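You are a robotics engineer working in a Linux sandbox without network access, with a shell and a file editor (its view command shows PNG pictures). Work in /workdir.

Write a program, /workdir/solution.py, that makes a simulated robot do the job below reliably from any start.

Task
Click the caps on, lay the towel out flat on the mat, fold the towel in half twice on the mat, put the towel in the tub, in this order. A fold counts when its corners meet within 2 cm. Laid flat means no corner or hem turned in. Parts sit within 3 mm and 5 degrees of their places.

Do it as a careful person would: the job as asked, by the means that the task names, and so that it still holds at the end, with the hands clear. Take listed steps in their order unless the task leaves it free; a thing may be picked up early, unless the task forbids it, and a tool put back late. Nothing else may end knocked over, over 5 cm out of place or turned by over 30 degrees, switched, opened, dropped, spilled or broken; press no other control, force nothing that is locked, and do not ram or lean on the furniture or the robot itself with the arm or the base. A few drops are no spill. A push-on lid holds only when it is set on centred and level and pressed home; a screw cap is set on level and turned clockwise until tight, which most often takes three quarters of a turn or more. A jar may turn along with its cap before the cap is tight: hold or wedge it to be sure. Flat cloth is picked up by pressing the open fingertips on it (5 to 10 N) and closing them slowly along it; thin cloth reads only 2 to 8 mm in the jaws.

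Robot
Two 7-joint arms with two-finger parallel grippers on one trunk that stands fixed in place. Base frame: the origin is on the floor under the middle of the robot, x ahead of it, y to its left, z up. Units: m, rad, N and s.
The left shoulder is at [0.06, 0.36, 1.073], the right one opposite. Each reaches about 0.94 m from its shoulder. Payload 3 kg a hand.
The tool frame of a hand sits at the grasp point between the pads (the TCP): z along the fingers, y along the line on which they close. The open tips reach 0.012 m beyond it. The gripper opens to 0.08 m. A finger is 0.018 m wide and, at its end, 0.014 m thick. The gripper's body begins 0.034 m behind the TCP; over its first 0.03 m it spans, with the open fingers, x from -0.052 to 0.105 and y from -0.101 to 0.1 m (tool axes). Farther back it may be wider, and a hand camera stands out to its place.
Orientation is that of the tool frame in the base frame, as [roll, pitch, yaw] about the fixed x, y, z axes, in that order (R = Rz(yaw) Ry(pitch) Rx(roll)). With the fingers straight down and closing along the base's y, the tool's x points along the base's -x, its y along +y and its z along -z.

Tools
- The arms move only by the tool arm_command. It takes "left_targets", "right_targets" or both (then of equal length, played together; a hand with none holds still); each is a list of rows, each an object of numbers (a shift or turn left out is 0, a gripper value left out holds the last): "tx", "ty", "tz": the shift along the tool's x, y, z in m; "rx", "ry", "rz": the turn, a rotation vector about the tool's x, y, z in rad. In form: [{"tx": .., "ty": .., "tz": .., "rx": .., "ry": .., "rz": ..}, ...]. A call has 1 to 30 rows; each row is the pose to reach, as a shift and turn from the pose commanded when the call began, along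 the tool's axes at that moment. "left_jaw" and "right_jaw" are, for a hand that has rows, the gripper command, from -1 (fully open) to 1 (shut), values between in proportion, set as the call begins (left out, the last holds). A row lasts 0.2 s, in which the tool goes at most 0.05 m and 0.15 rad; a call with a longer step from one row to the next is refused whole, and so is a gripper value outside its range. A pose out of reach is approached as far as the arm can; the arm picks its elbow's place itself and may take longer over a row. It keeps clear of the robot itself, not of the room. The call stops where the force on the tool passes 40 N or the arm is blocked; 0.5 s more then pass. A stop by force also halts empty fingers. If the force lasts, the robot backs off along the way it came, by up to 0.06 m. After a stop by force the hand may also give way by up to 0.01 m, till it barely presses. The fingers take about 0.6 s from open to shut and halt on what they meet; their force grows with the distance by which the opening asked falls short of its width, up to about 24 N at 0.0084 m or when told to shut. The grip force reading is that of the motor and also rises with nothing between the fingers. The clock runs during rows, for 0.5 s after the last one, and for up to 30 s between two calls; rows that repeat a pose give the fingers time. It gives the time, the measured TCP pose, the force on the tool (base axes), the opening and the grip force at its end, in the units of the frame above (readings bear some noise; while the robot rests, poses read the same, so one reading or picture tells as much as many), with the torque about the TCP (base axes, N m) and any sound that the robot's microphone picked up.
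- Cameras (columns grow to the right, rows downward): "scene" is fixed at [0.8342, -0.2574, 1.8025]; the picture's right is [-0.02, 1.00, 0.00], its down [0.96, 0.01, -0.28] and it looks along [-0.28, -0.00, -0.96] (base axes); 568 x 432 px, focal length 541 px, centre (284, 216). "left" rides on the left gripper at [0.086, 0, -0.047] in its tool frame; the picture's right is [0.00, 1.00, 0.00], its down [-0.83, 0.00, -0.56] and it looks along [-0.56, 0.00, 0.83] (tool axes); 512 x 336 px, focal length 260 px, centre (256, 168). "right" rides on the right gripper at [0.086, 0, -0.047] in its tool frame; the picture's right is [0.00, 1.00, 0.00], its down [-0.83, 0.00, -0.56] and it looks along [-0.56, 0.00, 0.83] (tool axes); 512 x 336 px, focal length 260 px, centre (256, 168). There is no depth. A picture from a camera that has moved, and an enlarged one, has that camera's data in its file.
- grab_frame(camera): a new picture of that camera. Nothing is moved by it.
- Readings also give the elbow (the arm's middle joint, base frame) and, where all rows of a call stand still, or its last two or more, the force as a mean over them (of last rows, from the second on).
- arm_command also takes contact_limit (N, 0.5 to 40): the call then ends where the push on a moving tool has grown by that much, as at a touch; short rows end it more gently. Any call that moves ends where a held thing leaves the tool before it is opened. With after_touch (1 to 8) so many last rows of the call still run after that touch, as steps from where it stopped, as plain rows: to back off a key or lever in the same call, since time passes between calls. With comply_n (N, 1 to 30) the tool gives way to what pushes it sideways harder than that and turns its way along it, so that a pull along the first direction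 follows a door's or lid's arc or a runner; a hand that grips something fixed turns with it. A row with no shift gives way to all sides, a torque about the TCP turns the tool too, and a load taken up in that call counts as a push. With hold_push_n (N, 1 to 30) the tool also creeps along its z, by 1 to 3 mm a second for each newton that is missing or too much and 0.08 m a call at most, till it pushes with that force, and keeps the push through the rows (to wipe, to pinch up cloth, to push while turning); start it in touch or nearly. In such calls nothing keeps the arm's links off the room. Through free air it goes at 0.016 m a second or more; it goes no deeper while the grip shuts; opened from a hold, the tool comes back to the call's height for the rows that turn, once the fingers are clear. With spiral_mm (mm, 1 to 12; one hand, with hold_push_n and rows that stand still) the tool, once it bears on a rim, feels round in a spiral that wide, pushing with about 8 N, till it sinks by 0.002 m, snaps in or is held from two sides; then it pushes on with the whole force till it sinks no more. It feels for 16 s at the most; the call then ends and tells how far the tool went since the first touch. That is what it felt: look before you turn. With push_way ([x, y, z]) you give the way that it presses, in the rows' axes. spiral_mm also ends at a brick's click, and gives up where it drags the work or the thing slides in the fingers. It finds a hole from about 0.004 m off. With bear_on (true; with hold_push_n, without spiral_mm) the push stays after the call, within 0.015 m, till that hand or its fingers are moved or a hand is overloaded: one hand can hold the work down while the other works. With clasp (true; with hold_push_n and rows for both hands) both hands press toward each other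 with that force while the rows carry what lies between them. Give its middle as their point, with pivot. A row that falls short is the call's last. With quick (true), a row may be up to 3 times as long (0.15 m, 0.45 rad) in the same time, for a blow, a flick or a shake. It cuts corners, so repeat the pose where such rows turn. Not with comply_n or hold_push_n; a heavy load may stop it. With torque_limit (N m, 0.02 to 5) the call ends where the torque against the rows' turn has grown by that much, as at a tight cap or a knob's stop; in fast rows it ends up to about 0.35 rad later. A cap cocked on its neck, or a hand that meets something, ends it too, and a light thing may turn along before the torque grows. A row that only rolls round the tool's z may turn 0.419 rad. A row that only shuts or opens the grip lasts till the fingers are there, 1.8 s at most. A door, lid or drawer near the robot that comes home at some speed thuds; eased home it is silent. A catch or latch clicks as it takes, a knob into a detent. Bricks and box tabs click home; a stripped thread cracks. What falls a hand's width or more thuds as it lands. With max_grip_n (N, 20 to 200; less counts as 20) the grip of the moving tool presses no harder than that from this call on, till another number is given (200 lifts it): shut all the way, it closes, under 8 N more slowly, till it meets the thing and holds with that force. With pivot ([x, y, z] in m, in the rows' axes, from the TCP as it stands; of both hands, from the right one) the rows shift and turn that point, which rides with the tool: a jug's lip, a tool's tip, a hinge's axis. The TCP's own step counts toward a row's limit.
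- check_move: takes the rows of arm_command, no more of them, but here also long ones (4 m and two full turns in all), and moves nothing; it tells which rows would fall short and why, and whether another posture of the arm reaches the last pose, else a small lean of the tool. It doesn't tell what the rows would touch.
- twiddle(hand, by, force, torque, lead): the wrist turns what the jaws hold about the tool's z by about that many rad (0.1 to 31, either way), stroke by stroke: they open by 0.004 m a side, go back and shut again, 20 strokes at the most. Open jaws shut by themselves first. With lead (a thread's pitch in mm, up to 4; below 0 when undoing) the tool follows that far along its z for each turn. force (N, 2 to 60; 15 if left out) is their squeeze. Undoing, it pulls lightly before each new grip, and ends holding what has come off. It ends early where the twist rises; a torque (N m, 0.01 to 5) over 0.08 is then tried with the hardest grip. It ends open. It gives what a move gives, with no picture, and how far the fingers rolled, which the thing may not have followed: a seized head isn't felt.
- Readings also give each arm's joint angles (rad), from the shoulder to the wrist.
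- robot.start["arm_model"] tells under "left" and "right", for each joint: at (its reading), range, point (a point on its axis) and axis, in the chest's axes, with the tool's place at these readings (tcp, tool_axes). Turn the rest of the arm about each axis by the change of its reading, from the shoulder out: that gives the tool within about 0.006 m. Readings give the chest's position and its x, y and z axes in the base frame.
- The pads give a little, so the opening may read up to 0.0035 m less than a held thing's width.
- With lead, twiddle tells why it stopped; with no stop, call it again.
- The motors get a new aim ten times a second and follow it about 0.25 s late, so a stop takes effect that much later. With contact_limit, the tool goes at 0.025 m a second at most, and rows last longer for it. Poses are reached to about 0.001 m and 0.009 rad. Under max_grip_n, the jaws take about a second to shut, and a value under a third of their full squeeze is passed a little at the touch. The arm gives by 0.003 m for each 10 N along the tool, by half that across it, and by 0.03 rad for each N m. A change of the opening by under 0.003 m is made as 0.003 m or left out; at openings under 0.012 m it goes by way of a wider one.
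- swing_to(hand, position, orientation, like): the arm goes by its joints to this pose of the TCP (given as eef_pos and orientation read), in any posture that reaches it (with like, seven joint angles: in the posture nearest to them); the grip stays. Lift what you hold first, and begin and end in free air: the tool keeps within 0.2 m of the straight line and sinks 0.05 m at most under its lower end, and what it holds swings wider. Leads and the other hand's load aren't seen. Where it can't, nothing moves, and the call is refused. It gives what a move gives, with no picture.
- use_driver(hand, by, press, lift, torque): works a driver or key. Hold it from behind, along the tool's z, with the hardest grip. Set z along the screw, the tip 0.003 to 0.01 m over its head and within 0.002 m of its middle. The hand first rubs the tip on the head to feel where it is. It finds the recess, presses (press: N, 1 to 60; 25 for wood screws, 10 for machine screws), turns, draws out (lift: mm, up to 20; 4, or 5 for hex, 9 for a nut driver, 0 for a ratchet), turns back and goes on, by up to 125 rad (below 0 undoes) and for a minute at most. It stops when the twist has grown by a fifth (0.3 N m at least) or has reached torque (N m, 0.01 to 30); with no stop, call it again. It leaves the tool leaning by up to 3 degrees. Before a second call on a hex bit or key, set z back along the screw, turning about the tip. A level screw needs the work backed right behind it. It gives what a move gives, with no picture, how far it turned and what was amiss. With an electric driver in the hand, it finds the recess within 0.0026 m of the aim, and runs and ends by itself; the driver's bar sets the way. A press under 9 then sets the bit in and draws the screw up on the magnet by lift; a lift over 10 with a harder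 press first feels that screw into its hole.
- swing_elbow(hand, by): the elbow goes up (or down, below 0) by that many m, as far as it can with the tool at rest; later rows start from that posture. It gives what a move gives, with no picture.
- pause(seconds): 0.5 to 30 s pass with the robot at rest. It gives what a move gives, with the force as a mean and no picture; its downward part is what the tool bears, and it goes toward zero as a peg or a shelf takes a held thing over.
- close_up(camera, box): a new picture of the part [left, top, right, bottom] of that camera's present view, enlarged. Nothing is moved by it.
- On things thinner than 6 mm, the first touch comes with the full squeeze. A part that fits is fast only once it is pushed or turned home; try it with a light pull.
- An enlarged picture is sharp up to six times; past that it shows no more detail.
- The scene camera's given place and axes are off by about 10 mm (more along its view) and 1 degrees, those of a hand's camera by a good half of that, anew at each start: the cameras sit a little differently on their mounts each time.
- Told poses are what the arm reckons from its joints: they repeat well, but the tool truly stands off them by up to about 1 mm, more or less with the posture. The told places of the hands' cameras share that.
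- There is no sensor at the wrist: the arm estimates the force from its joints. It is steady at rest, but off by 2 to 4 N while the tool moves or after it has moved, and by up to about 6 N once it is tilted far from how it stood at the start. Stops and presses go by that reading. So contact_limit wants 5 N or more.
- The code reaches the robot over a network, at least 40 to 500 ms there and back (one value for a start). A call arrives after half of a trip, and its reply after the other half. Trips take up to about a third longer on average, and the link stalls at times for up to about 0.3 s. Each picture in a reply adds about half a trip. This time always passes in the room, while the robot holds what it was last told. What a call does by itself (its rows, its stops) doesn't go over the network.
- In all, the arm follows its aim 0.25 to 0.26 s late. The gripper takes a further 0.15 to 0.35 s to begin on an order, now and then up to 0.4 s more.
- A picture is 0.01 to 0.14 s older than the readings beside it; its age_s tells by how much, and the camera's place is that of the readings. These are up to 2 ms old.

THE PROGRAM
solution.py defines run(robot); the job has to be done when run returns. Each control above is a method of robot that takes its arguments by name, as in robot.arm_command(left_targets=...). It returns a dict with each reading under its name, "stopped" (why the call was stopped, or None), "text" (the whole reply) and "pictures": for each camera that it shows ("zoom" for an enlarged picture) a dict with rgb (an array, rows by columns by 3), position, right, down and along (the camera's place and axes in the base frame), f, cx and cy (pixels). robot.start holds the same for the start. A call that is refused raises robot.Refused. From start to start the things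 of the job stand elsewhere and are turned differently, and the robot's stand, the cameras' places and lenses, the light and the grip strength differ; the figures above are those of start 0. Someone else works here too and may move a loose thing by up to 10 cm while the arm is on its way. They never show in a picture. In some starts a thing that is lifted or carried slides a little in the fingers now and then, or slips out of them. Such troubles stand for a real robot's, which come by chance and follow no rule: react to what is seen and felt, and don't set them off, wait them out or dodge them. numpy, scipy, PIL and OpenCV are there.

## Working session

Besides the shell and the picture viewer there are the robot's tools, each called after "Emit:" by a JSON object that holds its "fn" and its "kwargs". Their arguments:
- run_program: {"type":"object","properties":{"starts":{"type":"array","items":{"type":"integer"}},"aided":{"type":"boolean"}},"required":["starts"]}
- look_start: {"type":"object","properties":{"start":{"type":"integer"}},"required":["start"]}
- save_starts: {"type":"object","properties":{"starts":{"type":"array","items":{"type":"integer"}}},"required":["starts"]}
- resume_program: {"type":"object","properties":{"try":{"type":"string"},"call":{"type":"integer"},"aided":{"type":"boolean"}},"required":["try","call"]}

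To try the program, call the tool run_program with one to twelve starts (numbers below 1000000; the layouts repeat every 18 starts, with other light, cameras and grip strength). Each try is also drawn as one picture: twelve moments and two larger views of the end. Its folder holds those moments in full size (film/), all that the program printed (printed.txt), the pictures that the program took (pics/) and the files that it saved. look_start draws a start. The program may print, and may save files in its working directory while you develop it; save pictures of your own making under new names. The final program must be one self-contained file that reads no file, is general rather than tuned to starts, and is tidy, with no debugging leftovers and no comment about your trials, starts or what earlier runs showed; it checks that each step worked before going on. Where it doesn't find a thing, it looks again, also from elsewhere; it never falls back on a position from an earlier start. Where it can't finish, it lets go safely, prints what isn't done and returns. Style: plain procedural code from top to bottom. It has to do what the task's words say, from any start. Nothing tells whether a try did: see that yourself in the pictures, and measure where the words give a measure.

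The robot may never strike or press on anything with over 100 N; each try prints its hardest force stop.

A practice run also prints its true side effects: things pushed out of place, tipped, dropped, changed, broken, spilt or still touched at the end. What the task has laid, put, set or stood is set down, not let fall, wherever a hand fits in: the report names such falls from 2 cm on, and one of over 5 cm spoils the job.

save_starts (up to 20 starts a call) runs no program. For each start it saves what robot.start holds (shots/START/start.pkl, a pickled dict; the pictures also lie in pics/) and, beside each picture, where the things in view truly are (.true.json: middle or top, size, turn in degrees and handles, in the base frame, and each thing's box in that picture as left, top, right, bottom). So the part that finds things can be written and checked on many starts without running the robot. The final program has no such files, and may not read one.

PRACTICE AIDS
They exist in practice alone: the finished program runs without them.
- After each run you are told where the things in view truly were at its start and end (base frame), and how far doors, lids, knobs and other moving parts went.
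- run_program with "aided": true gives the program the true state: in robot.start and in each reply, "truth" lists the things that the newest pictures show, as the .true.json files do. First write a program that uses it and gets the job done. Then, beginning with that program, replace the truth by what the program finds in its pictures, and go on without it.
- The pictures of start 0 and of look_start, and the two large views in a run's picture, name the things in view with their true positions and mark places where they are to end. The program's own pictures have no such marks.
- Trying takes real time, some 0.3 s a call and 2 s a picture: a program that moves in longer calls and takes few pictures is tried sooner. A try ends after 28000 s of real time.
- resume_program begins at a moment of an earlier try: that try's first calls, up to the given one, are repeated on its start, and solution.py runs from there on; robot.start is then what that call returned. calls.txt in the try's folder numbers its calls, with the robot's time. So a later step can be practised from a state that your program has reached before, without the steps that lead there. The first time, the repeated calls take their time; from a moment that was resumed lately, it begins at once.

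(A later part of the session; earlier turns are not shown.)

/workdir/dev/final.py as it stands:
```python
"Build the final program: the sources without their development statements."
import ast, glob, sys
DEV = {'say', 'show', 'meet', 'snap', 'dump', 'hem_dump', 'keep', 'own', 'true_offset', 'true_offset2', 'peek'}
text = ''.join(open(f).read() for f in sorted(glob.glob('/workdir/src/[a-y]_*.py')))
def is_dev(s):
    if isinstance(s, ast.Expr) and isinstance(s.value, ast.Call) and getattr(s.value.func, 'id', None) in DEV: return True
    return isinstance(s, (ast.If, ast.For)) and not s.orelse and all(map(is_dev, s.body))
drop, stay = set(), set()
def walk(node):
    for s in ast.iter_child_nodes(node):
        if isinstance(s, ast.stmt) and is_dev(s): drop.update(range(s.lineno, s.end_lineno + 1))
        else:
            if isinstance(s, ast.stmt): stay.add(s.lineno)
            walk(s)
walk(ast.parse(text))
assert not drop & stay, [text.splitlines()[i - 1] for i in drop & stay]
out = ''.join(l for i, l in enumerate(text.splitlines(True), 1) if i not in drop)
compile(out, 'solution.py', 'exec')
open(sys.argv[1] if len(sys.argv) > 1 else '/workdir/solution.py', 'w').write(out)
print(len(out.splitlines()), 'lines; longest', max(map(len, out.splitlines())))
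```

```bash
cd /workdir && sed -n 1,420p src/c_cloth.py
```

```text
# ---------------------------------------------------------------- seeing the towel and the tub

CELL = 0.001
TOWEL_SIDE = 0.29
DIAGONAL = 0.415
TUB_RIM = 0.79
TUB = np.array([[-0.1, 0.1, -0.1, -0.094, TUB_RIM], [-0.1, 0.1, 0.094, 0.1, TUB_RIM],
                [-0.1, -0.094, -0.1, 0.1, TUB_RIM], [0.094, 0.1, -0.1, 0.1, TUB_RIM]])


def red(view):
    """Where a picture shows the red of the towel."""
    r, g, b = channels(view)
    return (r - g > 0.28 * r + 4) & (g - b < 0.3 * (r - b) + 4)


def unhidden(view):
    """The pixels of a picture taken just now that no arm hides."""
    free = np.ones(view.rgb.shape[:2], np.uint8)
    for side in SIDES:
        centres, radii = arm_balls(side, joints_of(side)[None], opening(side))
        own = slice(-6, None) if side == view.camera else slice(None)
        for centre, radius in zip(centres[0, own], radii[own]):
            depth = (centre - view.eye) @ view.axes[:, 2]
            if depth > radius + 0.01:
                size = view.f * (radius * 1.3 + (0.003 if side == view.camera else 0.012)) / depth
                cv2.circle(free, np.int32(project(view, centre)), int(size), 0, -1)
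    return free


def bench_map(view, mask, z=MAT_TOP + 0.002):
    """A mask laid onto the bench: 1 where it holds, -1 where it does not, 0 where the bench is not seen."""
    plane = from_above(view, np.float32(mask * 2.0 - 1) * unhidden(view), W.mat + [-0.3, -0.3], (0.62, 0.86), z, CELL)
    return np.sign(plane)


def towel_in(maps, near=None):
    """The outline (anticlockwise) of the towel, or of its part near a point, in maps of the bench, and whether all of it was seen."""
    cloth = np.uint8((np.max(maps, 0) > 0) & (np.min(maps, 0) >= 0))
    cloth[515:, :220] = 0       # the filter bell is red as well
    found = contours_of(cv2.morphologyEx(cloth, cv2.MORPH_OPEN, np.ones((3, 3))), 3000 if near is None else 300)
    if not found:
        return None, False
    if near is not None:
        found.sort(key=lambda cells: np.linalg.norm(W.mat - 0.3 + cells[:, ::-1] * CELL - near, axis=1).min())
    unseen = cv2.dilate(np.uint8(~np.any(maps, 0)), np.ones((7, 7)))
    ring = np.vstack([found[0], found[0][:1]])[:, ::-1] * CELL
    way = np.r_[0, np.cumsum(np.linalg.norm(np.diff(ring, axis=0), axis=1))]
    ring = np.stack([np.interp(np.arange(0, way[-1], CELL), way, column) for column in ring.T], 1)
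    if cv2.contourArea(np.float32(ring), True) < 0:
        ring = ring[::-1]
    return W.mat + [-0.3, -0.3] + ring, not unseen[found[0][:, 1], found[0][:, 0]].any()


def corners_of(outline):
    """The points of an outline, each with its way inward and how much it is like a flat corner (0 to 1)."""
    count = len(outline)
    ahead, behind = (np.roll(outline, way * 22, 0) - outline for way in (-1, 1))
    angles = np.arctan2(ahead[:, 0] * behind[:, 1] - ahead[:, 1] * behind[:, 0], (ahead * behind).sum(1)) % (2 * np.pi)
    corners = []
    for i in np.argsort(angles)[:np.sum(angles < 2.72)]:
        if all(abs(wrap(i - corner.index, count)) > 24 for corner in corners):
            (p, a, first), (q, b, second) = (line_through(outline[(i + way * np.arange(8, 45)) % count]) for way in (1, -1))
            blunt = np.hypot((outline[i] - p) @ left_of(a), (outline[i] - q) @ left_of(b))
            flaws = np.array([a @ b / 0.2, max(first, second) / 0.0028, blunt / 0.007])
            square = np.exp(-flaws @ flaws)
            inward = unit(a + b) if square > 0.2 else unit(ahead[i] + behind[i])
            corners.append(SimpleNamespace(index=i, xy=outline[i], inward=inward, angle=angles[i], square=square))
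    return corners


def tucked_corners(outline):
    """Places where two hems head for a corner whose tip is turned under, the likeliest first."""
    count, found = len(outline), []
    runs = [line_through(outline[(i + np.arange(36)) % count]) for i in range(count)]
    for i, width in itertools.product(range(0, count, 2), range(24, 64, 4)):
        before, after = runs[(i - 36) % count], runs[(i + width) % count]
        if left_of(before[1]) @ after[1] > 0.8:
            fold, inward = outline[(i + np.arange(2, width - 2)) % count], unit(after[1] - before[1])
            (middle, along, stray), tucked = line_through(fold), np.linalg.norm(fold - crossing(before, after), axis=1).min()
            flaws = np.array([before[1] @ after[1] / 0.3, max(before[2], after[2]) / 0.002, stray / 0.003, along @ inward / 0.5])
            if tucked > 0.008 and flaws @ flaws < 2.6 and is_smooth(middle, 0.035):
                found.append(SimpleNamespace(xy=middle, inward=unit(inward + left_of(along)), tucked=tucked, flaw=flaws @ flaws))
    return sorted(found, key=lambda corner: corner.flaw)


def line_through(points):
    """The middle and the direction of a run of points, and how far they stray from that line."""
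    middle = points.mean(0)
    along = np.linalg.svd(points - middle, full_matrices=False)[2][0]
    return middle, along * np.sign(along @ (points[-1] - points[0])), abs((points - middle) @ left_of(along)).max()


def crossing(first, second):
    """The point where two lines meet."""
    (p, a, _), (q, b, _) = first, second
    return p + a * ((q - p) @ left_of(b)) / (a @ left_of(b) + 1e-9)


def frame_of(outline):
    """The four points where the straight sides of a roughly oblong outline would meet, anticlockwise."""
    box = cv2.boxPoints(cv2.minAreaRect(np.float32(outline))).astype(float)
    box = box[np.argsort([heading(point - box.mean(0)) for point in box])]
    for reach in (0.02, 0.005):
        lines = []
        for a, b in zip(box, np.roll(box, -1, 0)):
            part = (outline - a) @ (b - a) / ((b - a) @ (b - a))
            near = (abs(part - 0.5) < 0.36) & (abs((outline - a) @ left_of(unit(b - a))) < reach)
            lines.append(line_through(outline[near] if near.sum() > 20 else np.array([a, b])))
        box = np.array([crossing(lines[i - 1], lines[i]) for i in range(4)])
    return box


def cover_of(outline):
    """The area within an outline, as a part of that of the flat towel."""
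    return cv2.contourArea(np.float32(outline)) / TOWEL_SIDE ** 2


def towel_view(side):
    """The map of the towel in a new picture of a hand's camera; a wide view also tells if the manifold has been moved."""
    W.view, known = look(side), W.things["manifold"]
    if side == "right" and W.view.eye[2] > TABLE + 0.25:
        find_ports(W.view)
        if np.linalg.norm(W.things["manifold"][0] - known[0]) < 0.012:
            W.things["manifold"] = known
    return bench_map(W.view, red(W.view))


def wrinkles_in(view, maps):
    """The points of the towel at which its shading changes sharply."""
    light = np.log(from_above(view, channels(view)[0], W.mat + [-0.3, -0.3], (0.62, 0.86), MAT_TOP + 0.002, CELL) + 1)
    inner = cv2.erode(np.uint8((maps[-1] > 0) & (np.min(maps, 0) >= 0)), np.ones((9, 9))) > 0
    return W.mat - 0.3 + CELL * np.argwhere(inner & (np.hypot(*np.gradient(cv2.GaussianBlur(light, (0, 0), 0.8))) > 0.03))


def is_smooth(xy, radius):
    return np.sum(np.linalg.norm(W.wrinkles - xy, axis=1) < radius) < 25


def see_towel():
    """Look at the towel from two places or more, beginning where it was left; returns its outline."""
    maps = []
    for turn in range(8):
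        held = holds_cloth("left")
        side = "left" if W.towel[1] > W.mat[1] + 0.25 and not held else "right"
        aim = np.clip(W.towel + [0.02, 0.08 * (-1) ** turn], W.mat - [0.2, 0.15], W.mat + [0.15, 0.03 if held else 0.36])
        park(OTHER[side])
        travel(side, looking(side, aim, 0.0, 0.40 + 0.02 * (turn // 2), 0.3), 0.08)
        maps.append(towel_view(side))
        outline, whole = towel_in(maps)
        if outline is None:
            W.towel, maps = W.mat + [(0.1, 0.35), (0.0, 0.0), (-0.1, 0.3)][turn % 3], []
            continue
        W.towel = (outline.min(0) + outline.max(0)) / 2
        if held or len(maps) > (1 if whole else 3):
            W.wrinkles = wrinkles_in(W.view, maps)
            return outline
    raise Unfinished("the towel was not found")


def tub_in(view):
    """The tub's middle and turn, from the outline that its rim and its base make in a picture, or None."""
    r, g, b = channels(view)
    for pixels in contours_of((b - r > 0.25 * b + 4) & (b - g > 0.12 * b), 2000):
        levels = np.stack([on_plane(view, pixels[::3], z) for z in (TUB_RIM, TABLE)])

        def misfit(x):
            return abs((levels - x[:2]) @ np.array([toward(x[2]), left_of(toward(x[2]))]).T).max(2).min(0) - 0.1

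        middle, _, degrees = cv2.minAreaRect(np.float32(levels[0]))
        fit = least_squares(misfit, [*middle, np.radians(degrees)], loss="cauchy", f_scale=0.003)
        if np.mean(abs(fit.fun) < 0.005) > 0.6:
            return fit.x[:2], wrap(fit.x[2], np.pi / 2)
    return None


def see_tub():
    """Look for the tub, first from where the left hand parks; returns how far it has moved."""
    for aim in (None, (-0.1, 0.35), (0.1, 0.35), (-0.1, 0.15)):
        if aim:
            travel("left", looking("left", W.mat + aim, -np.pi / 2, 0.45, 0.5))
        else:
            park("left")
        tub = tub_in(look("left"))
        if tub:
            before, W.things["tub"] = W.things.get("tub", tub)[0], (*tub, TUB)
            say('tub', tub[0] - W.mat, tub[1], [np.array(t['centre'][:2]) - W.mat for t in thing('tub') if 'centre' in t])
            park("left")
            return np.linalg.norm(tub[0] - before)
    raise Unfinished("the tub was not found")


# ---------------------------------------------------------------- handling cloth

TOUCH = MAT_TOP + TIP + 0.0015  # height of the TCP with the fingertips on one layer of cloth
BITE = 0.017                    # how far from a corner's tip the fingers take it
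RIDGE = 0.047                   # the opening with which they pinch up an even ridge


def middle_yaw(side, xy):
    """The turn of the hand at a place that leaves the wrist as far to go either way."""
    return heading(xy - SHOULDER[side][:2]) + 0.78 * INWARD[side]


def in_yaw_range(side, xy, yaw):
    """The same turn of the hand, as the angle that the wrist can make at a place."""
    return middle_yaw(side, xy) + wrap(yaw - middle_yaw(side, xy))


def holding_pose(side, xy, z, yaw, lean=(0.0, 0.0)):
    """A pose for a hand with cloth in it, turned and leaned as the arm needs to get there."""
    yaw = np.clip(yaw, middle_yaw(side, xy) - 2.45, middle_yaw(side, xy) + 2.45)
    return within_reach(side, pose_at(xy, z, yaw, lean))


def low_poses(side, xy, closing, turns, gap, shifts=((0.0, 0.0),), rise=0.0):
    """Poses with the fingertips on the cloth that close about along a direction and have room to shift, the best first."""
    poses, costs = [], []
    for turn, half, lean in itertools.product(turns, (0.5, -0.5), (0.0, 0.1, -0.1, 0.2, -0.2, 0.4, -0.4, 0.6, -0.6, -0.8)):
        yaw = in_yaw_range(side, xy, heading(closing) + turn + half * np.pi)
        poses.append(pose_at(xy - 0.004 * lean * toward(yaw), TOUCH + rise + 0.005 * abs(lean), yaw, lean * toward(yaw)))
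        costs.append(0.012 * abs(turn) + 0.008 * abs(lean) + 0.001 * abs(yaw - middle_yaw(side, xy)))
    space = np.min([room(side, poses + pose_at(shift, 0), gap) for shift in shifts], 0)
    best = []
    for i in np.argsort(costs - np.minimum(space, 0.006)):
        if space[i] > 0.001 and all(abs(poses[i][3] - pose[3]) > 0.1 for pose in best):
            best.append(poses[i])
    return best


def grips_at(side, corner, bite=BITE):
    """Ways to pinch a corner, the best first: a sharp one across its tip, any from its tip inward."""
    xy, grips = corner.xy + bite * corner.inward, []
    if corner.angle < 1.95:
        gap = min(0.08, 2 * (bite + 0.009) * np.tan(max(corner.angle, 1.4) / 2) + 0.01)
        grips += [SimpleNamespace(pose=pose, gap=gap, across=True, corner=corner)
                  for pose in low_poses(side, xy, left_of(corner.inward), (0.0, 0.2, -0.2, 0.4, -0.4), gap)]
    if not grips or corner.square < 0.2:
        grips += [SimpleNamespace(pose=pose, gap=2 * bite + 0.012, across=False, corner=corner)
                  for pose in low_poses(side, xy, corner.inward, (0.0, 0.35, -0.35, 0.7, -0.7), 2 * bite + 0.012)]
    return grips


def top_grips(side, corner, inset=0.05):
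    """Ways to pinch only the uppermost layer, some way in from a corner, the best first."""
    xy = corner.xy + inset * corner.inward
    poses = low_poses(side, xy, corner.inward, (0.0, 0.4, -0.4, 0.8, -0.8, 1.57), 0.048, rise=0.004)
    return [SimpleNamespace(pose=pose, gap=0.048, across=False, corner=corner) for pose in poses]


def hem_grips(side, xy, along):
    """Ways to pinch up a ridge across a hem, the best first."""
    return [SimpleNamespace(pose=pose, gap=RIDGE, corner=None) for pose in low_poses(side, xy, along, (0.0,), RIDGE)]


def touch_down(poses, force):
    """Lower the fingertips until they bear on what lies at poses ({side: pose}), and press with about that force."""
    for side, pose in poses.items():
        for limit in (5, 8):
            move({side: raised(pose, -0.008)}, step=0.003, contact_limit=limit)
            if pose_of(side)[2] < pose[2] + 0.0025:
                break
    move({side: raised(pose_of(side), -0.0003 * force) for side in poses})


def bear_down(poses, depth=0.0015):
    """Lower the fingertips a little below poses ({side: pose}); the arm's give makes the force."""
    move({side: raised(pose, 0.006) for side, pose in poses.items()}, step=0.01)
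    for less in (0.0, 0.0004, 0.0008):
        if not move({side: raised(pose, less - depth) for side, pose in poses.items()}, step=0.004):
            break


def slide_to(aims, depth):
    """Draw fingertips that bear on the cloth to aims ({side: pose}); after a stop by force they bear down again."""
    ways = {side: np.r_[aim[:2], pose_of(side)[2], aim[3:]] for side, aim in aims.items()}
    for less in (0.0, 0.0003, 0.0006, 0.0009):
        if not move(ways, step=0.004):
            break
        lows = {side: raised(aim, less - depth) for side, aim in aims.items()}
        ways = {side: [np.r_[pose_of(side)[:2], low[2:]], low] for side, low in lows.items()}


def set_jaws(sides, gap, rows=2, **options):
    """Bring the fingers to an opening; a stop by force halts them, so they are told again."""
    for _ in range(3):
        if not stand(sides, rows, gap, **options)["stopped"]:
            break


def pinch_ridges(grips, depth=0.0025, doubled=None):
    """With the hands above their grips ({side: grip}), pinch up the flat cloth; tells whether all of them hold it.

    The hand named by `doubled` has to get two layers.
    """
    move({side: raised(grip.pose, 0.02) for side, grip in grips.items()}, gaps=dict.fromkeys(grips, RIDGE), rest=2)
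    for deeper in (0.0, 0.001, 0.002):
        bear_down({side: grip.pose for side, grip in grips.items()}, depth + deeper)
        set_jaws(grips, 0.0, max_grip_n=20)
        for side in grips: show('ridge %.1f' % (1000 * (depth + deeper)), side)
        grips = {side: grip for side, grip in grips.items()
                 if not holds_cloth(side) or (side == doubled and opening(side) < 0.0028)}
        if not grips:
            return True
        set_jaws(grips, RIDGE, 3)
    move({side: raised(grip.pose, 0.04) for side, grip in grips.items()})
    return False


def pinch(side, grip, tuck=0.0):
    """Press the open fingertips down at a corner or a hem and close them; tells whether they hold cloth."""
    corner = grip.corner
    travel(side, grip.pose, grip.gap, 0.86, tuck, 0.05)
    if corner is None:
        return pinch_ridges({side: grip})
    for deeper in (0.0, 0.004, 0.008):
        outline, _ = towel_in([towel_view(side)], corner.xy)
        if outline is None or np.linalg.norm(outline - corner.xy, axis=1).min() > 0.03:
            return False
        shifts = [seen.xy - corner.xy for seen in corners_of(outline) if seen.inward @ corner.inward > 0.7]
        shift = min([shift for shift in shifts if np.linalg.norm(shift) < 0.025] or [np.zeros(2)], key=np.linalg.norm)
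        aims = grip.pose + np.outer([1.0, 0.6, 0.3, 0.0], [*(shift + deeper * corner.inward), 0, 0, 0, 0])
        aim = aims[np.argmax(room(side, aims, grip.gap, tuck=tuck) > -0.002)]
        move({side: raised(aim, 0.012)}, gaps={side: grip.gap + 2.5 * deeper})
        if grip.across and deeper < 0.008:
            touch_down({side: aim}, 0)
            set_jaws([side], 0.0, 3, max_grip_n=20)
        else:
            touch_down({side: aim}, 6)
            stand([side], 3, 0.0, hold_push_n=7, push_way=(-measured(side)[1][2]).tolist(), max_grip_n=20)
        show('pinch %s %s %d lean%.1f' % ('X' if grip.across else 'R', (shift * 1000).round(), deeper * 1000, np.linalg.norm(aim[4:])), side)
        if opening(side) > 0.004:
            stand([side], 3, 0.0)
        if holds_cloth(side):
            grip.pose, W.twist[side] = aim, heading(corner.inward) - aim[3]
            W.at_tip[side] = np.linalg.norm(aim[:2] - corner.xy - shift) < 0.035
            move({side: raised(aim, 0.006)})
            return True
        move({side: raised(grip.pose, 0.05)}, gaps={side: grip.gap})
    return False


def let_go(*sides):
    set_jaws(sides, 0.04)
    move({side: raised(pose_of(side), 0.04) for side in sides}, step=0.03)


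def plan_hands(options, styles, ways_of):
    """One of each hand's grips, the elbows' tucks and the first style for which the arms have room, or None."""
    choices, resting = [], {side: joints_of(side) for side in SIDES}
    ranks = sorted(itertools.product(*(range(len(grips)) for grips in options.values())), key=sum)
    for choice, tucks in itertools.product(ranks, ({"left": 0.0, "right": 0.0}, {"left": 0.0, "right": 0.12})):
        grips = {side: options[side][i] for side, i in zip(options, choice)}
        starts = {side: posture(side, grip.pose, tucks[side])[0][0] for side, grip in grips.items()}
        if room_between({**resting, **starts})[0] > 0.005:
            choices.append((grips, tucks, starts))
        if len(choices) == 8:
            break
    for style in styles:
        for grips, tucks, starts in choices:
            if way_room(ways_of(grips, style), starts) > 0.001:
                return grips, tucks, style
    return None


def go_above(grips, tucks, above=0.035):
    """Take the hands to just above their grips ({side: grip}), the left one first."""
    if "left" in grips:
        park("right")
    for side, grip in grips.items():
        travel(side, grip.pose, grip.gap, 0.85, tucks[side], above)


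def presses_at(side, xy, shift, rise=0.0):
    """Ways to press on the cloth with the fingers shut and to shift it."""
    poses = low_poses(side, xy, left_of(shift), (0.0, 0.4, -0.4, 0.8, -0.8, 1.2, -1.2, 1.57), 0.0, [(0.0, 0.0), shift], rise)
    return [SimpleNamespace(pose=pose, gap=0.0, shift=pose_at(shift, 0.0)) for pose in poses]


def spreads_at(side, xy, shift, out):
    """Ways to spread a corner between the fingertips, shift it, and spread it again further out."""
    poses = low_poses(side, xy, left_of(out), (0.0, 0.2, -0.2, 0.4, -0.4), 0.04, [(0.0, 0.0), shift, shift + out])
    return [SimpleNamespace(pose=pose, gap=0.016, shift=pose_at(shift, 0.0), out=pose_at(out, 0.0)) for pose in poses]


def stroke(options, depth):
    """Press or spread the cloth with hands ({side: ways to do it}) and shift it; tells whether they could."""
    plan = plan_hands(options, [None], lambda grips, _: {side: [grip.pose, grip.pose + grip.shift] for side, grip in grips.items()})
    if plan is None:
        say('NO STROKE', [len(o) for o in options.values()])
        return False
    grips, tucks, _ = plan
    spreading = {side: grip for side, grip in grips.items() if grip.gap}
    go_above(grips, tucks)
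    bear_down({side: grip.pose for side, grip in grips.items()}, depth)
    if spreading:
        set_jaws(spreading, 0.04, max_grip_n=20)
    slide_to({side: grip.pose + grip.shift for side, grip in grips.items()}, depth)
    say('stroke', *['%s y%.1f l%.1f g%d s%d F%s' % (side[0], g.pose[3], np.linalg.norm(g.pose[4:]), 1000 * g.gap, 1000 * np.linalg.norm(g.shift), np.round(W.now[side + '_contact_force'])) for side, g in grips.items()])
    if spreading:
        tips = {side: grip.pose + grip.shift + grip.out for side, grip in spreading.items()}
        move({side: raised(pose_of(side), 0.025) for side in spreading})
        move({side: raised(pose, 0.025) for side, pose in tips.items()}, gaps=dict.fromkeys(tips, 0.014), rest=2)
        bear_down(tips, depth)
        set_jaws(tips, 0.036)
    move({side: raised(pose_of(side), 0.05) for side in grips})
    return True


def slide(xy, shift):
    """Press on the cloth with the hand on that side, or else with the other, and shift it; tells whether one could."""
    for side in SIDES if xy[1] > W.mat[1] else SIDES[::-1]:
        park(OTHER[side])
        if stroke({side: presses_at(side, xy, shift)}, 0.0015):
            return True
    return False
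```

```bash
cd /workdir && sed -n 421,786p src/c_cloth.py
```

```text
def put_down(sides):
    """Lower what hands hold onto the mat and let go of it."""
    places = {side: W.mat + [-0.05, 0.03 - 0.11 * INWARD[side]] for side in sides}
    high = {side: raised(pose_of(side), max(0.86 - pose_of(side)[2], 0.0)) for side in sides}
    move({side: [pose, *(within_reach(side, pose_at(places[side], z, pose[3])) for z in (pose[2], 0.79))]
          for side, pose in high.items()})
    move({side: raised(pose_of(side), -0.032) for side in sides}, step=0.005, contact_limit=6)
    let_go(*sides)


def carry(ways, **options):
    """Move hands that hold the towel; if that fails, put down what they still hold. Tells whether it worked."""
    start = {side: pose_of(side) for side in ways}
    for _ in range(3):          # fingertips that still bear on the bench may stop the call at once
        stopped = move(ways, **options)
        if not stopped or any(np.linalg.norm(pose_of(side)[:3] - start[side][:3]) > 0.012 for side in ways):
            break
    if not stopped and all(map(holds_cloth, ways)):
        return True
    say('CARRY FAILED', W.now['stopped'])
    put_down(list(ways))
    W.towel = W.mat
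    return False


def laying(first, last, length):
    """Points (xy, z, part of the way) on which a hand draws cloth that hangs by a length out on the bench."""
    return [(first + gone * (last - first), TOUCH + 0.008 + left * length, 1 - left)
            for gone, left in ((0.0, 1.0), (0.38, 0.7), (0.64, 0.35), (0.88, 0.05), (1.0, 0.0))]


# ---------------------------------------------------------------- spreading the towel

def lane():
    """How far to the left of the mat's middle the towel lies clear of the manifold and within the left hand's reach."""
    middle, yaw, _ = W.things["manifold"]
    edge = middle[1] + 0.075 * abs(np.sin(yaw)) + 0.02 * abs(np.cos(yaw))
    beyond = np.linalg.norm(W.mat + [0.13, 0.145] - SHOULDER["left"][:2]) - 0.85
    return float(np.clip(max(edge + 0.008 + TOWEL_SIDE / 2 - W.mat[1], beyond), 0.0, 0.033))


def one_hand_way(side, grip, first, last):
    """From a grip up till the towel hangs over `first` (to the fifth pose), and down onto the bench toward `last`."""
    pose, turn = grip.pose, wrap(heading(last - first) - heading(-grip.corner.inward))
    yaw = in_yaw_range(side, last, pose[3] + turn)
    steps = [(pose[:2] + 0.03 * unit(W.towel - pose[:2]), 0.82, pose[3]), (W.towel, 1.0, (pose[3] + yaw) / 2),
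             (W.towel, 1.16, yaw), (first, 1.16, yaw)] + [(xy, z, yaw) for xy, z, _ in laying(first, last, 0.38)]
    return [pose] + [holding_pose(side, *step) for step in steps]


def hang_by_one(corners, keep, grips_of):
    """Hang the towel from the first corner that can be had and draw it out; the left hand may `keep` its hold."""
    lines = W.mat + [((-0.14, -0.09), (0.12, 0.27)), ((-0.12, -0.02), (0.13, 0.33)), ((-0.02, -0.03), (0.12, 0.38)),
                     ((0.12, 0.28), (-0.14, -0.07))]
    for corner, side in itertools.product(corners, SIDES):
        park(OTHER[side])
        grips = sorted(grips_of(side, corner)[:6], key=lambda grip: np.cos(grip.pose[3] - heading(corner.inward)) < 0)
        for line, grip in itertools.product(lines, grips):
            way = one_hand_way(side, grip, *line)
            if way_room({side: way}, {side: posture(side, grip.pose)[0][0]}) > 0.001:
                snap('one', W.view, None, [corner.xy])
                if not pinch(side, grip):
                    break
                if carry({side: way[1:5]}, rest=3) and carry({side: way[5:]}, step=0.035):
                    W.towel, W.head = line.mean(0), line[1]
                    if not keep or side == "right" or line[1, 1] < line[0, 1]:
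                        let_go(side)
                return


def two_hand_ways(grips, style, span=None):
    """From two grips up till the towel hangs between the hands (to the fifth pose), and down onto the mat."""
    left, right = (grips[side].pose[:2] for side in SIDES)
    angle, middle, ways = wrap(heading(left - right) - np.pi / 2), (left + right) / 2, {}
    first, last = (W.mat + [x, style.y] for x in style.x)
    top, span = TOUCH + style.length + 0.04, span or np.linalg.norm(left - right) + style.slack
    for side, grip in grips.items():
        out, squared = -INWARD[side], grip.pose[3] - angle
        hanging = squared + wrap(np.pi / 2 - squared, np.pi)
        hung, turn = hanging, style.back * (squared - hanging)
        if style.turned:        # a hem hangs straight where the corner's tip points the way that it is drawn
            twist = heading(grip.corner.inward) - grip.pose[3]
            hung += wrap(heading(first - last) - twist + wrap(twist, np.pi / 2) - hanging)
            turn = INWARD[side] * np.sign(first[0] - last[0]) * np.pi / 4
        steps = [(middle, 0.81, 0.0, 0), *((middle + part * (W.mat + [0.0, style.y] - middle), z, part, 1)
                                           for part, z in ((0.33, 0.95), (0.67, top), (1.0, top + 0.01)))]
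        steps = [(xy + out * (np.linalg.norm(left - right) / 2 - style.slack) * toward(np.pi / 2 + angle * (1 - part)), z,
                  grip.pose[3] + part * (hanging - grip.pose[3]), (0, -out * style.lean * leaning))
                 for xy, z, part, leaning in steps]
        steps += [(xy + [0, out * (span - style.turned * (0.019 - 0.012 * part ** 3)) / 2], z, hung + part ** 3 * turn, (0, -out * style.lean * (1 - part)))
                  for xy, z, part in [(first, top, 0.0)] + laying(first, last, style.length)]
        if style.turned and last[0] > first[0]:       # a step back rolls the hem out from under the towel
            xy, z, yaw, lean = steps[-1]
            steps.append((xy - [0.028, 0.0], z, yaw, lean))
        ways[side] = [grip.pose] + [holding_pose(side, *step) for step in steps]
    return ways


def doubling_styles(length):
    """Ways to draw the towel onto the mat when it hangs doubled, by some length."""
    return [SimpleNamespace(x=x, y=y, lean=lean, turned=False, back=0, length=length, slack=0.0)
            for x, y in (((-0.1, 0.14), 0.08), ((-0.12, 0.11), 0.07), ((-0.12, 0.12), 0.1), ((-0.12, 0.11), 0.05))
            for lean in (0.0, 0.45)]


def hem_styles(far):
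    """Ways to draw the towel onto the mat when it hangs by its far or near hem, first those that keep the same face up."""
    away, back = [(-0.19, 0.13), (-0.2, 0.12), (-0.17, 0.125)], [(0.165, -0.155), (0.18, -0.138), (0.13, -0.165)]
    same, flipped = (away, back) if far else (back, away)
    return [SimpleNamespace(x=x, y=lane(), lean=lean, turned=turned, back=back, length=0.265, slack=0.01)
            for xs, turned, back in ((same, True, 1), (flipped, False, -1)) for x in xs for lean in (0.0, 0.45)]


def apart(poses):
    return np.linalg.norm(poses["left"][:3] - poses["right"][:3])


def stretch(length):
    """Draw the hands apart until the cloth between them, of about that length, is taut."""
    for limit in (5, 6, 7):
        here = {side: pose_of(side) for side in SIDES}
        if apart(here) < length - 0.027:
            more = (length - apart(here)) * unit(here["left"][:2] - here["right"][:2])
            move({side: here[side] - pose_at(INWARD[side] * more / 2, 0.0) for side in SIDES}, step=0.004, contact_limit=limit)


def hem_pairs(outline, corners, rather_far=False):
    """The best pairs of corners (for the left and the right hand) at the ends of a hem."""
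    pairs = []
    for a, b in itertools.product([held_corner(outline)] if holds_cloth("left") else corners, corners):
        span, angle = np.linalg.norm(a.xy - b.xy), abs(wrap(heading(a.xy - b.xy) - np.pi / 2))
        off = (outline - b.xy) @ left_of(unit(a.xy - b.xy))
        bulge, blunt = min(off.max(), -off.min()), max(a.angle, 1.7) + max(b.angle, 1.7) - 3.4
        if 0.2 + 0.04 * holds_cloth("left") < span < 0.315 and bulge < 0.03 and blunt < 0.9 and angle < 2.0:
            far = off.mean() > 0
            merit = a.square + b.square - 30 * max(abs(span - 0.288) - 0.012, 0.0) - 30 * bulge - blunt - 0.25 * angle
            pairs.append(SimpleNamespace(left=a, right=b, far=far, merit=merit + 0.8 * (far == rather_far and angle < 0.8)))
    return sorted(pairs, key=lambda pair: -pair.merit)[:3]


def held_corner(outline):
    held = pose_of("left")[:2]
    inward = unit(outline.mean(0) - held)
    return SimpleNamespace(xy=held - BITE * inward, inward=inward, angle=1.0, square=0.5)


def beside_corner(outline, corner):
    """Grips for the right hand on the far hem beside a corner: hung from there, the upper layer ends in a free corner."""
    along = unit(corner.inward - left_of(corner.inward))
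    for reach, inset in itertools.product((0.075, 0.065, 0.055), (0.02, 0.026)):
        xy = corner.xy + reach * along + inset * left_of(along)
        if min(cv2.pointPolygonTest(np.float32(outline), tuple(xy + way * 0.032 * along), True) for way in (-1, 1)) > 0.007:
            return hem_grips("right", xy, along)
    return []


def hang_by_two(options, styles, length=None):
    """Hang the towel from one of each hand's grips and draw it down onto the mat; tells whether the hands could try.

    Between two corners it is first stretched to their `length`. If it comes to lie doubled, the left hand keeps its hold.
    """
    if holds_cloth("left"):
        pose = pose_of("left")
        options["left"] = [SimpleNamespace(pose=pose, corner=SimpleNamespace(inward=toward(pose[3] + W.twist["left"])))]
    plan = plan_hands(options, styles, two_hand_ways)
    say('pair', [len(o) for o in options.values()], plan and ([g.pose[3] for g in plan[0].values()], plan[1]['right'], plan[2]))
    if plan is None:
        return False
    grips, tucks, style = plan
    snap('two', W.view, None, [g.pose[:2] for g in grips.values()])
    park("right")
    if not ((holds_cloth("left") or pinch("left", grips["left"])) and pinch("right", grips["right"], tucks["right"])):
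        return True
    W.towel, W.leading = W.mat + [0.0, style.y], int(style.x[1] > 0)
    if not carry({side: way[1:5] for side, way in two_hand_ways(grips, style).items()}):
        return True
    if length and all(W.at_tip.values()):
        stretch(length)
    span, options = apart({side: pose_of(side) for side in SIDES}) - 0.002, []
    say('hang %.3f' % span)
    for style in [style] + styles:
        ways = {side: [pose_of(side)] + way[5:] for side, way in two_hand_ways(grips, style, span).items()}
        options.append((min(way_room(ways, {side: joints_of(side) for side in SIDES}), 0.001), ways))
        if options[-1][0] == 0.001:
            break
    space, ways = max(options, key=lambda option: option[0])
    if space < 0.001 or len(options) > 1: say('lay', space, style)
    if carry({side: way[1] for side, way in ways.items()}, rest=3) and carry({side: way[2:] for side, way in ways.items()}, step=0.03):
        let_go(*(SIDES if style.back else ["right"]))
    return True


def hang_by_hem(pair):
    options = {"left": [] if holds_cloth("left") else grips_at("left", pair.left), "right": grips_at("right", pair.right)}
    return hang_by_two(options, hem_styles(pair.far), 0.3)


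def named(frame):
    """The corners of an oblong, as {side: (near, far)}."""
    near_right, far_right, far_left, near_left = np.roll(frame, -np.argmin(frame.sum(1)), 0)
    return {"left": np.array([near_left, far_left]), "right": np.array([near_right, far_right])}


def draw_apart(outline, left, right, inward, spare):
    """Flatten the two corners of a diagonal between spreading fingertips and draw them apart until it is taut.

    A corner whose tip might turn under is drawn inward by its entry in `inward`, and the other one the further out.
    Otherwise the diagonal is brought toward the mat's middle, by its slack and by `spare` more.
    """
    line, options = unit(left - right), {}
    slack = max(DIAGONAL - np.linalg.norm(left - right), 0.0) / 2 + 0.002
    centring = np.clip((W.mat + [-0.01, lane()] - (left + right) / 2) @ line, -slack - spare, slack + spare)
    if max(inward):
        centring = (slack + max(inward)) * (1 if inward[1] > inward[0] else -1)
    for side, corner, out in (("left", left, line), ("right", right, -line)):
        tip, shift = outline[np.argmin(np.linalg.norm(outline - corner - 0.03 * out, axis=1))], centring * line + slack * out
        options[side] = spreads_at(side, tip - 0.036 * out, shift, 0.018 * out) + presses_at(side, tip - 0.05 * out, shift)
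    return stroke(options, 0.0015)


def missing_tip(outline, corner):
    """How much is missing of the tip that an outline should have near a corner of its frame."""
    distances = np.linalg.norm(outline - corner, axis=1)
    if distances.min() < 0.025 and any(tip.angle < 1.94 and np.linalg.norm(tip.xy - corner) < 0.045 for tip in corners_of(outline)):
        return 0.0
    first, second = (line_through(outline[(distances.argmin() + way * np.arange(12, 45)) % len(outline)]) for way in (1, -1))
    if distances.min() > 0.012 or abs(first[1] @ second[1]) > 0.4:
        return distances.min()
    return min(np.linalg.norm(outline - crossing(first, second), axis=1).min(), distances.min() + 0.008)


def flatness(outline):
    """An outline's frame and cover, and how far its sides, corners and hems are from those of the flat towel."""
    ends = named(frame_of(outline))
    frame = np.stack([ends[side] for side in SIDES])
    sides = np.concatenate([np.linalg.norm(np.diff(frame, axis=axis), axis=-1).ravel() for axis in (0, 1)])
    ring = np.float32(frame.reshape(4, 2)[[0, 1, 3, 2]])
    say('SEEN %.3f' % cover_of(outline), (sides * 1000).round(), np.round([1000 * missing_tip(outline, c) for c in frame.reshape(4, 2)]), 'bow %.1f' % (1000 * max(abs(cv2.pointPolygonTest(ring, point, True)) for point in outline[::4].tolist())), 'off %d' % (1000 * abs(frame - W.mat).max()))
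    return SimpleNamespace(frame=frame, cover=cover_of(outline), off=abs(frame - W.mat).max(),
                           sides=abs(sides - TOWEL_SIDE - 0.003).max(),
                           tips=np.array([[missing_tip(outline, corner) for corner in row] for row in frame]),
                           hems=max(abs(cv2.pointPolygonTest(ring, point, True)) for point in outline[::4].tolist()))


def mend_corner(outline, seen):
    """Unroll the corner of which most is missing and draw its tip out again; tells whether the hands could.

    The first stroke, begun just beyond a tip that is turned under, bares it. The second lays any tip flat.
    """
    corner, missing = seen.frame.reshape(4, 2)[seen.tips.argmax()], seen.tips.max()
    inward, edge = unit(seen.frame.mean((0, 1)) - corner), outline[np.linalg.norm(outline - corner, axis=1).argmin()]
    snap('unroll', W.view, None, [edge]); say('unroll', missing); own('before')
    if not slide(edge + (max(missing, 0.014) + 0.012) * inward, (2 * missing + 0.012) * inward):
        return False
    outline = see_towel()
    tip = outline[np.argmin(np.where(abs((outline - edge) @ left_of(inward)) < 0.02, outline @ inward, np.inf))]
    snap('drawout', W.view, None, [tip, corner]); own('unrolled')
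    return slide(tip + max(0.009, missing / 2) * inward, edge - missing * inward - tip)


def smooth_out(outline):
    """Draw the diagonals of a spread towel taut in turn while that helps; returns its outline and whether it lies flat."""
    flaws, k, mends = [], None, 0
    while True:
        seen = flatness(outline)
        if seen.cover < 0.8 or seen.sides > (0.065 if mends else 0.045) or seen.tips.max() > 0.08 or seen.off > 0.22:
            return outline, False
        if seen.tips.max() > (0.008 if len(flaws) > 1 else 0.02):
            if mends > 2 or not mend_corner(outline, seen):
                return outline, False
            outline, flaws, k, mends = see_towel(), flaws and [np.inf], None, mends + 1
            own('mended')
            continue
        snap('flat', W.view, outline, seen.frame.reshape(-1, 2))
        doubt = 0.6 + 0.2 * max(len(flaws), 2)      # a size that no stroke changes may be an error of the cameras
        flaws.append(max((1.02 - seen.cover) / 0.03 / doubt, seen.sides / 0.011 / doubt, seen.tips.max() / 0.008,
                         seen.hems / 0.01, (seen.off - 0.172 - lane() / 3) / 0.012 / doubt))
        if len(flaws) > 2 and flaws[-1] < 1:
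            return outline, True
        if len(flaws) > 7 or (len(flaws) > 3 and flaws[-1] > min(flaws[:-2]) - 0.1):
            return outline, False
        inward = np.where(seen.tips > 0.008, 2 * seen.tips, 0.0)
        if len(flaws) < 3:
            inward[:, W.leading] = np.maximum(inward[:, W.leading], 0.007)
        lefts, rights = seen.frame
        k = int(np.argmin(np.linalg.norm(lefts - rights[::-1], axis=1))) if k is None else 1 - k
        if not draw_apart(outline, lefts[k], rights[1 - k], (inward[0, k], inward[1, 1 - k]), 0.018 * (seen.off > 0.178)):
            return outline, False
        outline = see_towel()


def next_hang(outline, last):
    """With one corner of the towel in the left hand, take the next step toward a hem; returns its name, or None."""
    corners, held = corners_of(outline), pose_of("left")[:2]
    pairs, tail = hem_pairs(outline, corners), max(corners, key=lambda corner: np.linalg.norm(corner.xy - held))
    say('tail', np.linalg.norm(tail.xy - held), tail.square, cover_of(outline), len(pairs))
    if last == "tips":      # two corners lie on each other: the upper one is pushed back
        apexes = ({"right": presses_at("right", pair.right.xy + 0.025 * pair.right.inward, 0.065 * pair.right.inward)}
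                  for pair in pairs)
        snap('apex', W.view, outline)
        return "bared" if any(stroke(options, -0.0005) for options in apexes) else None
    if any(hang_by_hem(pair) for pair in pairs if last != "one" or (pair.right.square > 0.3 and cover_of(outline) > 0.55)):
        return "hem"
    if last != "one" or np.linalg.norm(tail.xy - held) < 0.335:
        return None
    ends = [tail] if tail.square > 0.1 else [SimpleNamespace(xy=end.xy - end.tucked * end.inward, inward=end.inward)
                                             for end in tucked_corners(outline) if np.linalg.norm(end.xy - tail.xy) < 0.04]
    if any(hang_by_two({"right": beside_corner(outline, end)}, doubling_styles(0.2)) for end in ends[:1]):
        return "aslant"
    return "tips" if hang_by_two({"right": grips_at("right", tail)}, doubling_styles(0.235), 0.41) else None


def likely_corners(outline, last):
    """The outline's points, first those likeliest to be corners of the towel itself, and whether one may be a clean corner.

    That is the far end of a towel drawn out by one hand. In a heap it is a square corner without wrinkles.
    """
    corners = corners_of(outline)
    if last == "one":
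        return sorted(corners, key=lambda corner: -np.sqrt(corner.square) - 20 * np.linalg.norm(corner.xy - W.head)), True
    if not any(corner.square > 0.3 and is_smooth(corner.xy, 0.04) for corner in corners):
        for tucked in tucked_corners(outline)[:1]:
            return sorted(corners, key=lambda corner: np.linalg.norm(corner.xy - tucked.xy)), False
    return sorted(corners, key=lambda corner: 0.2 * abs(corner.angle - 1.57) - np.sqrt(corner.square)
                  - 0.5 * is_smooth(corner.xy, 0.04) - 4 * np.linalg.norm(corner.xy - W.towel)), True


def spread_towel(last):
    """Lay the towel out flat on the mat; returns its corners.

    Hung by one corner and drawn out, it ends in the opposite one. Hung from there too and laid down doubled, it shows
    a third corner, and so it can be hung by a hem. `last` names the way in which it was last hung.
    """
    strays = holds = hems = widest = 0
    while W.now["t"] < W.deadline:
        outline = see_towel()
        if holds_cloth("left"):
            step, holds = next_hang(outline, last) if holds < 5 else None, holds + 1
            if step is None:
                snap('letgo', W.view, outline)
                let_go("left")
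            last, strays = step or last, strays + (step is None)
            say('did', step)
            continue
        outline, flat = smooth_out(outline)
        if flat:
            own('FLAT')
            return named(frame_of(outline))
        cover = cover_of(outline)
        holds, hems, widest = 0, hems + (1 if cover > widest + 0.03 else 2), max(widest, cover)
        pairs = hem_pairs(outline, corners_of(outline), last == "hem" and cover < 0.88 and not W.leading)
        if cover > 0.55 and hems < 7 and any(map(hang_by_hem, pairs)):
            last = "hem"
        else:
            hang_by_one(*likely_corners(outline, last), top_grips if strays % 3 == 2 else grips_at)
            last, hems, widest = "one", 0, 0
        say('did', last)
    raise Unfinished("the towel could not be laid out flat")


def shake_out():
    """Undo folds: hang the towel from its uppermost layer, far enough from the hems to leave the corners uncreased."""
    outline = see_towel()
    if cover_of(outline) < 0.62:
        corners = sorted(corners_of(outline), key=lambda corner: corner.xy.sum())
        hang_by_one(corners, False, lambda side, corner: top_grips(side, corner, 0.085))
```

```bash
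cd /workdir && python3 dev/final.py && awk 'length>120 {print FNR": "$0}' solution.py; cat dev/sub.py; which black yapf autopep8
```

```text
1862 lines; longest 156
122:         change = np.linalg.solve(slopes @ slopes.transpose(0, 2, 1) + 2e-5 * np.eye(7), slopes @ errors[..., None])[..., 0]
302:     """Take a hand to a pose by its joints, so that the arm ends in a known posture; if need be, a little further out first."""
817:     """The outline (anticlockwise) of the towel, or of its part near a point, in maps of the bench, and whether all of it was seen."""
842:             (p, a, first), (q, b, second) = (line_through(outline[(i + way * np.arange(8, 45)) % count]) for way in (1, -1))
859:             (middle, along, stray), tucked = line_through(fold), np.linalg.norm(fold - crossing(before, after), axis=1).min()
860:             flaws = np.array([before[1] @ after[1] / 0.3, max(before[2], after[2]) / 0.002, stray / 0.003, along @ inward / 0.5])
862:                 found.append(SimpleNamespace(xy=middle, inward=unit(inward + left_of(along)), tucked=tucked, flaw=flaws @ flaws))
899:     """The map of the towel in a new picture of a hand's camera; a wide view also tells if the manifold has been moved."""
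912:     return W.mat - 0.3 + CELL * np.argwhere(inner & (np.hypot(*np.gradient(cv2.GaussianBlur(light, (0, 0), 0.8))) > 0.03))
925:         aim = np.clip(W.towel + [0.02, 0.08 * (-1) ** turn], W.mat - [0.2, 0.15], W.mat + [0.15, 0.03 if held else 0.36])
995:     """Poses with the fingertips on the cloth that close about along a direction and have room to shift, the best first."""
997:     for turn, half, lean in itertools.product(turns, (0.5, -0.5), (0.0, 0.1, -0.1, 0.2, -0.2, 0.4, -0.4, 0.6, -0.6, -0.8)):
999:         poses.append(pose_at(xy - 0.004 * lean * toward(yaw), TOUCH + rise + 0.005 * abs(lean), yaw, lean * toward(yaw)))
1152:     poses = low_poses(side, xy, left_of(shift), (0.0, 0.4, -0.4, 0.8, -0.8, 1.2, -1.2, 1.57), 0.0, [(0.0, 0.0), shift], rise)
1164:     plan = plan_hands(options, [None], lambda grips, _: {side: [grip.pose, grip.pose + grip.shift] for side, grip in grips.items()})
1277:         steps = [(xy + out * (np.linalg.norm(left - right) / 2 - style.slack) * toward(np.pi / 2 + angle * (1 - part)), z,
1280:         steps += [(xy + [0, out * (span - style.turned * (0.019 - 0.012 * part ** 3)) / 2], z, hung + part ** 3 * turn, (0, -out * style.lean * (1 - part)))
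1297:     """Ways to draw the towel onto the mat when it hangs by its far or near hem, first those that keep the same face up."""
1314:             move({side: here[side] - pose_at(INWARD[side] * more / 2, 0.0) for side in SIDES}, step=0.004, contact_limit=limit)
1327:             pairs.append(SimpleNamespace(left=a, right=b, far=far, merit=merit + 0.8 * (far == rather_far and angle < 0.8)))
1338:     """Grips for the right hand on the far hem beside a corner: hung from there, the upper layer ends in a free corner."""
1342:         if min(cv2.pointPolygonTest(np.float32(outline), tuple(xy + way * 0.032 * along), True) for way in (-1, 1)) > 0.007:
1350:     Between two corners it is first stretched to their `length`. If it comes to lie doubled, the left hand keeps its hold.
1374:     if carry({side: way[1] for side, way in ways.items()}, rest=3) and carry({side: way[2:] for side, way in ways.items()}, step=0.03):
1380:     options = {"left": [] if holds_cloth("left") else grips_at("left", pair.left), "right": grips_at("right", pair.right)}
1402:         tip, shift = outline[np.argmin(np.linalg.norm(outline - corner - 0.03 * out, axis=1))], centring * line + slack * out
1403:         options[side] = spreads_at(side, tip - 0.036 * out, shift, 0.018 * out) + presses_at(side, tip - 0.05 * out, shift)
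1410:     if distances.min() < 0.025 and any(tip.angle < 1.94 and np.linalg.norm(tip.xy - corner) < 0.045 for tip in corners_of(outline)):
1412:     first, second = (line_through(outline[(distances.argmin() + way * np.arange(12, 45)) % len(outline)]) for way in (1, -1))
1445:     """Draw the diagonals of a spread towel taut in turn while that helps; returns its outline and whether it lies flat."""
1468:         if not draw_apart(outline, lefts[k], rights[1 - k], (inward[0, k], inward[1, 1 - k]), 0.018 * (seen.off > 0.178)):
1481:     if any(hang_by_hem(pair) for pair in pairs if last != "one" or (pair.right.square > 0.3 and cover_of(outline) > 0.55)):
1486:                                              for end in tucked_corners(outline) if np.linalg.norm(end.xy - tail.xy) < 0.04]
1493:     """The outline's points, first those likeliest to be corners of the towel itself, and whether one may be a clean corner.
1499:         return sorted(corners, key=lambda corner: -np.sqrt(corner.square) - 20 * np.linalg.norm(corner.xy - W.head)), True
1568:     move({side: [raised(pose, height), within_reach(side, pose + pose_at(0.04 * unit(pose[:2] - here[OTHER[side]][:2]), height + 0.04))]
1574:     """Hang the towel by its crease (with the first poses), lay it down and open the fingers; tells whether that worked."""
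1584:     """From grips on both side hems up till the halves hang together (at the fourth pose), and down away from the robot."""
1591:                                               z + grip.pose[2] - TOUCH, grip.pose[3] - part * angle, (1 - part) * grip.pose[4:])
1602:     """Places where the hands can end the first fold with the towel clear of the manifold and within the left hand's reach."""
1613:     """Shift a grip along its closing line, half way to the towel's middle as the camera of the hand above it sees that."""
1648:     return {side: np.array([within_reach(side, pose_at(xy, z + 0.002, in_yaw_range(side, xy, heading(inward)), LEAN * inward))
1655:     """The first of several pairs of ways on which the arms have room, or else the roomiest, and the elbows' tucks for it."""
1660:             tried.append((way_room(ways, {side: posture(side, ways[side][0], tucks[side])[0][0] for side in SIDES}), ways, tucks))
1667:     """Ways from grips on the middle of the strip's hems and of its crease up (to the fourth pose), and down to the left."""
1670:     for x, back, end in itertools.product(strip_x() + np.array([0.0, -0.03, 0.03]), (0.125, 0.1, 0.075), (0.1, 0.078, 0.056)):
1680:         pixels = project(view, np.c_[xy + aside * left_of(ahead) + np.outer(along, ahead), np.full(len(along), MAT_TOP + 0.002)])
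1711:     """Pinch both layers of the strip across its middle and lay it down doubled again; tells whether the hands did so."""
1744:     """Ways from grips on the last crease up till the towel hangs before the tub (at the sixth pose), and over its rim into it."""
def sub(f, a, b, n=1):
    s=open(f).read(); assert s.count(a)>=1, (f,a); assert n==0 or s.count(a)==n, (f,a,s.count(a)); open(f,'w').write(s.replace(a,b))
A,B,C,D='src/a_base.py','src/b_caps.py','src/c_cloth.py','src/d_fold.py'which: no black in (/usr/local/sbin:/usr/local/bin:/usr/sbin:/usr/bin:/sbin:/bin)
which: no yapf in (/usr/local/sbin:/usr/local/bin:/usr/sbin:/usr/bin:/sbin:/bin)
which: no autopep8 in (/usr/local/sbin:/usr/local/bin:/usr/sbin:/usr/bin:/sbin:/bin)
```

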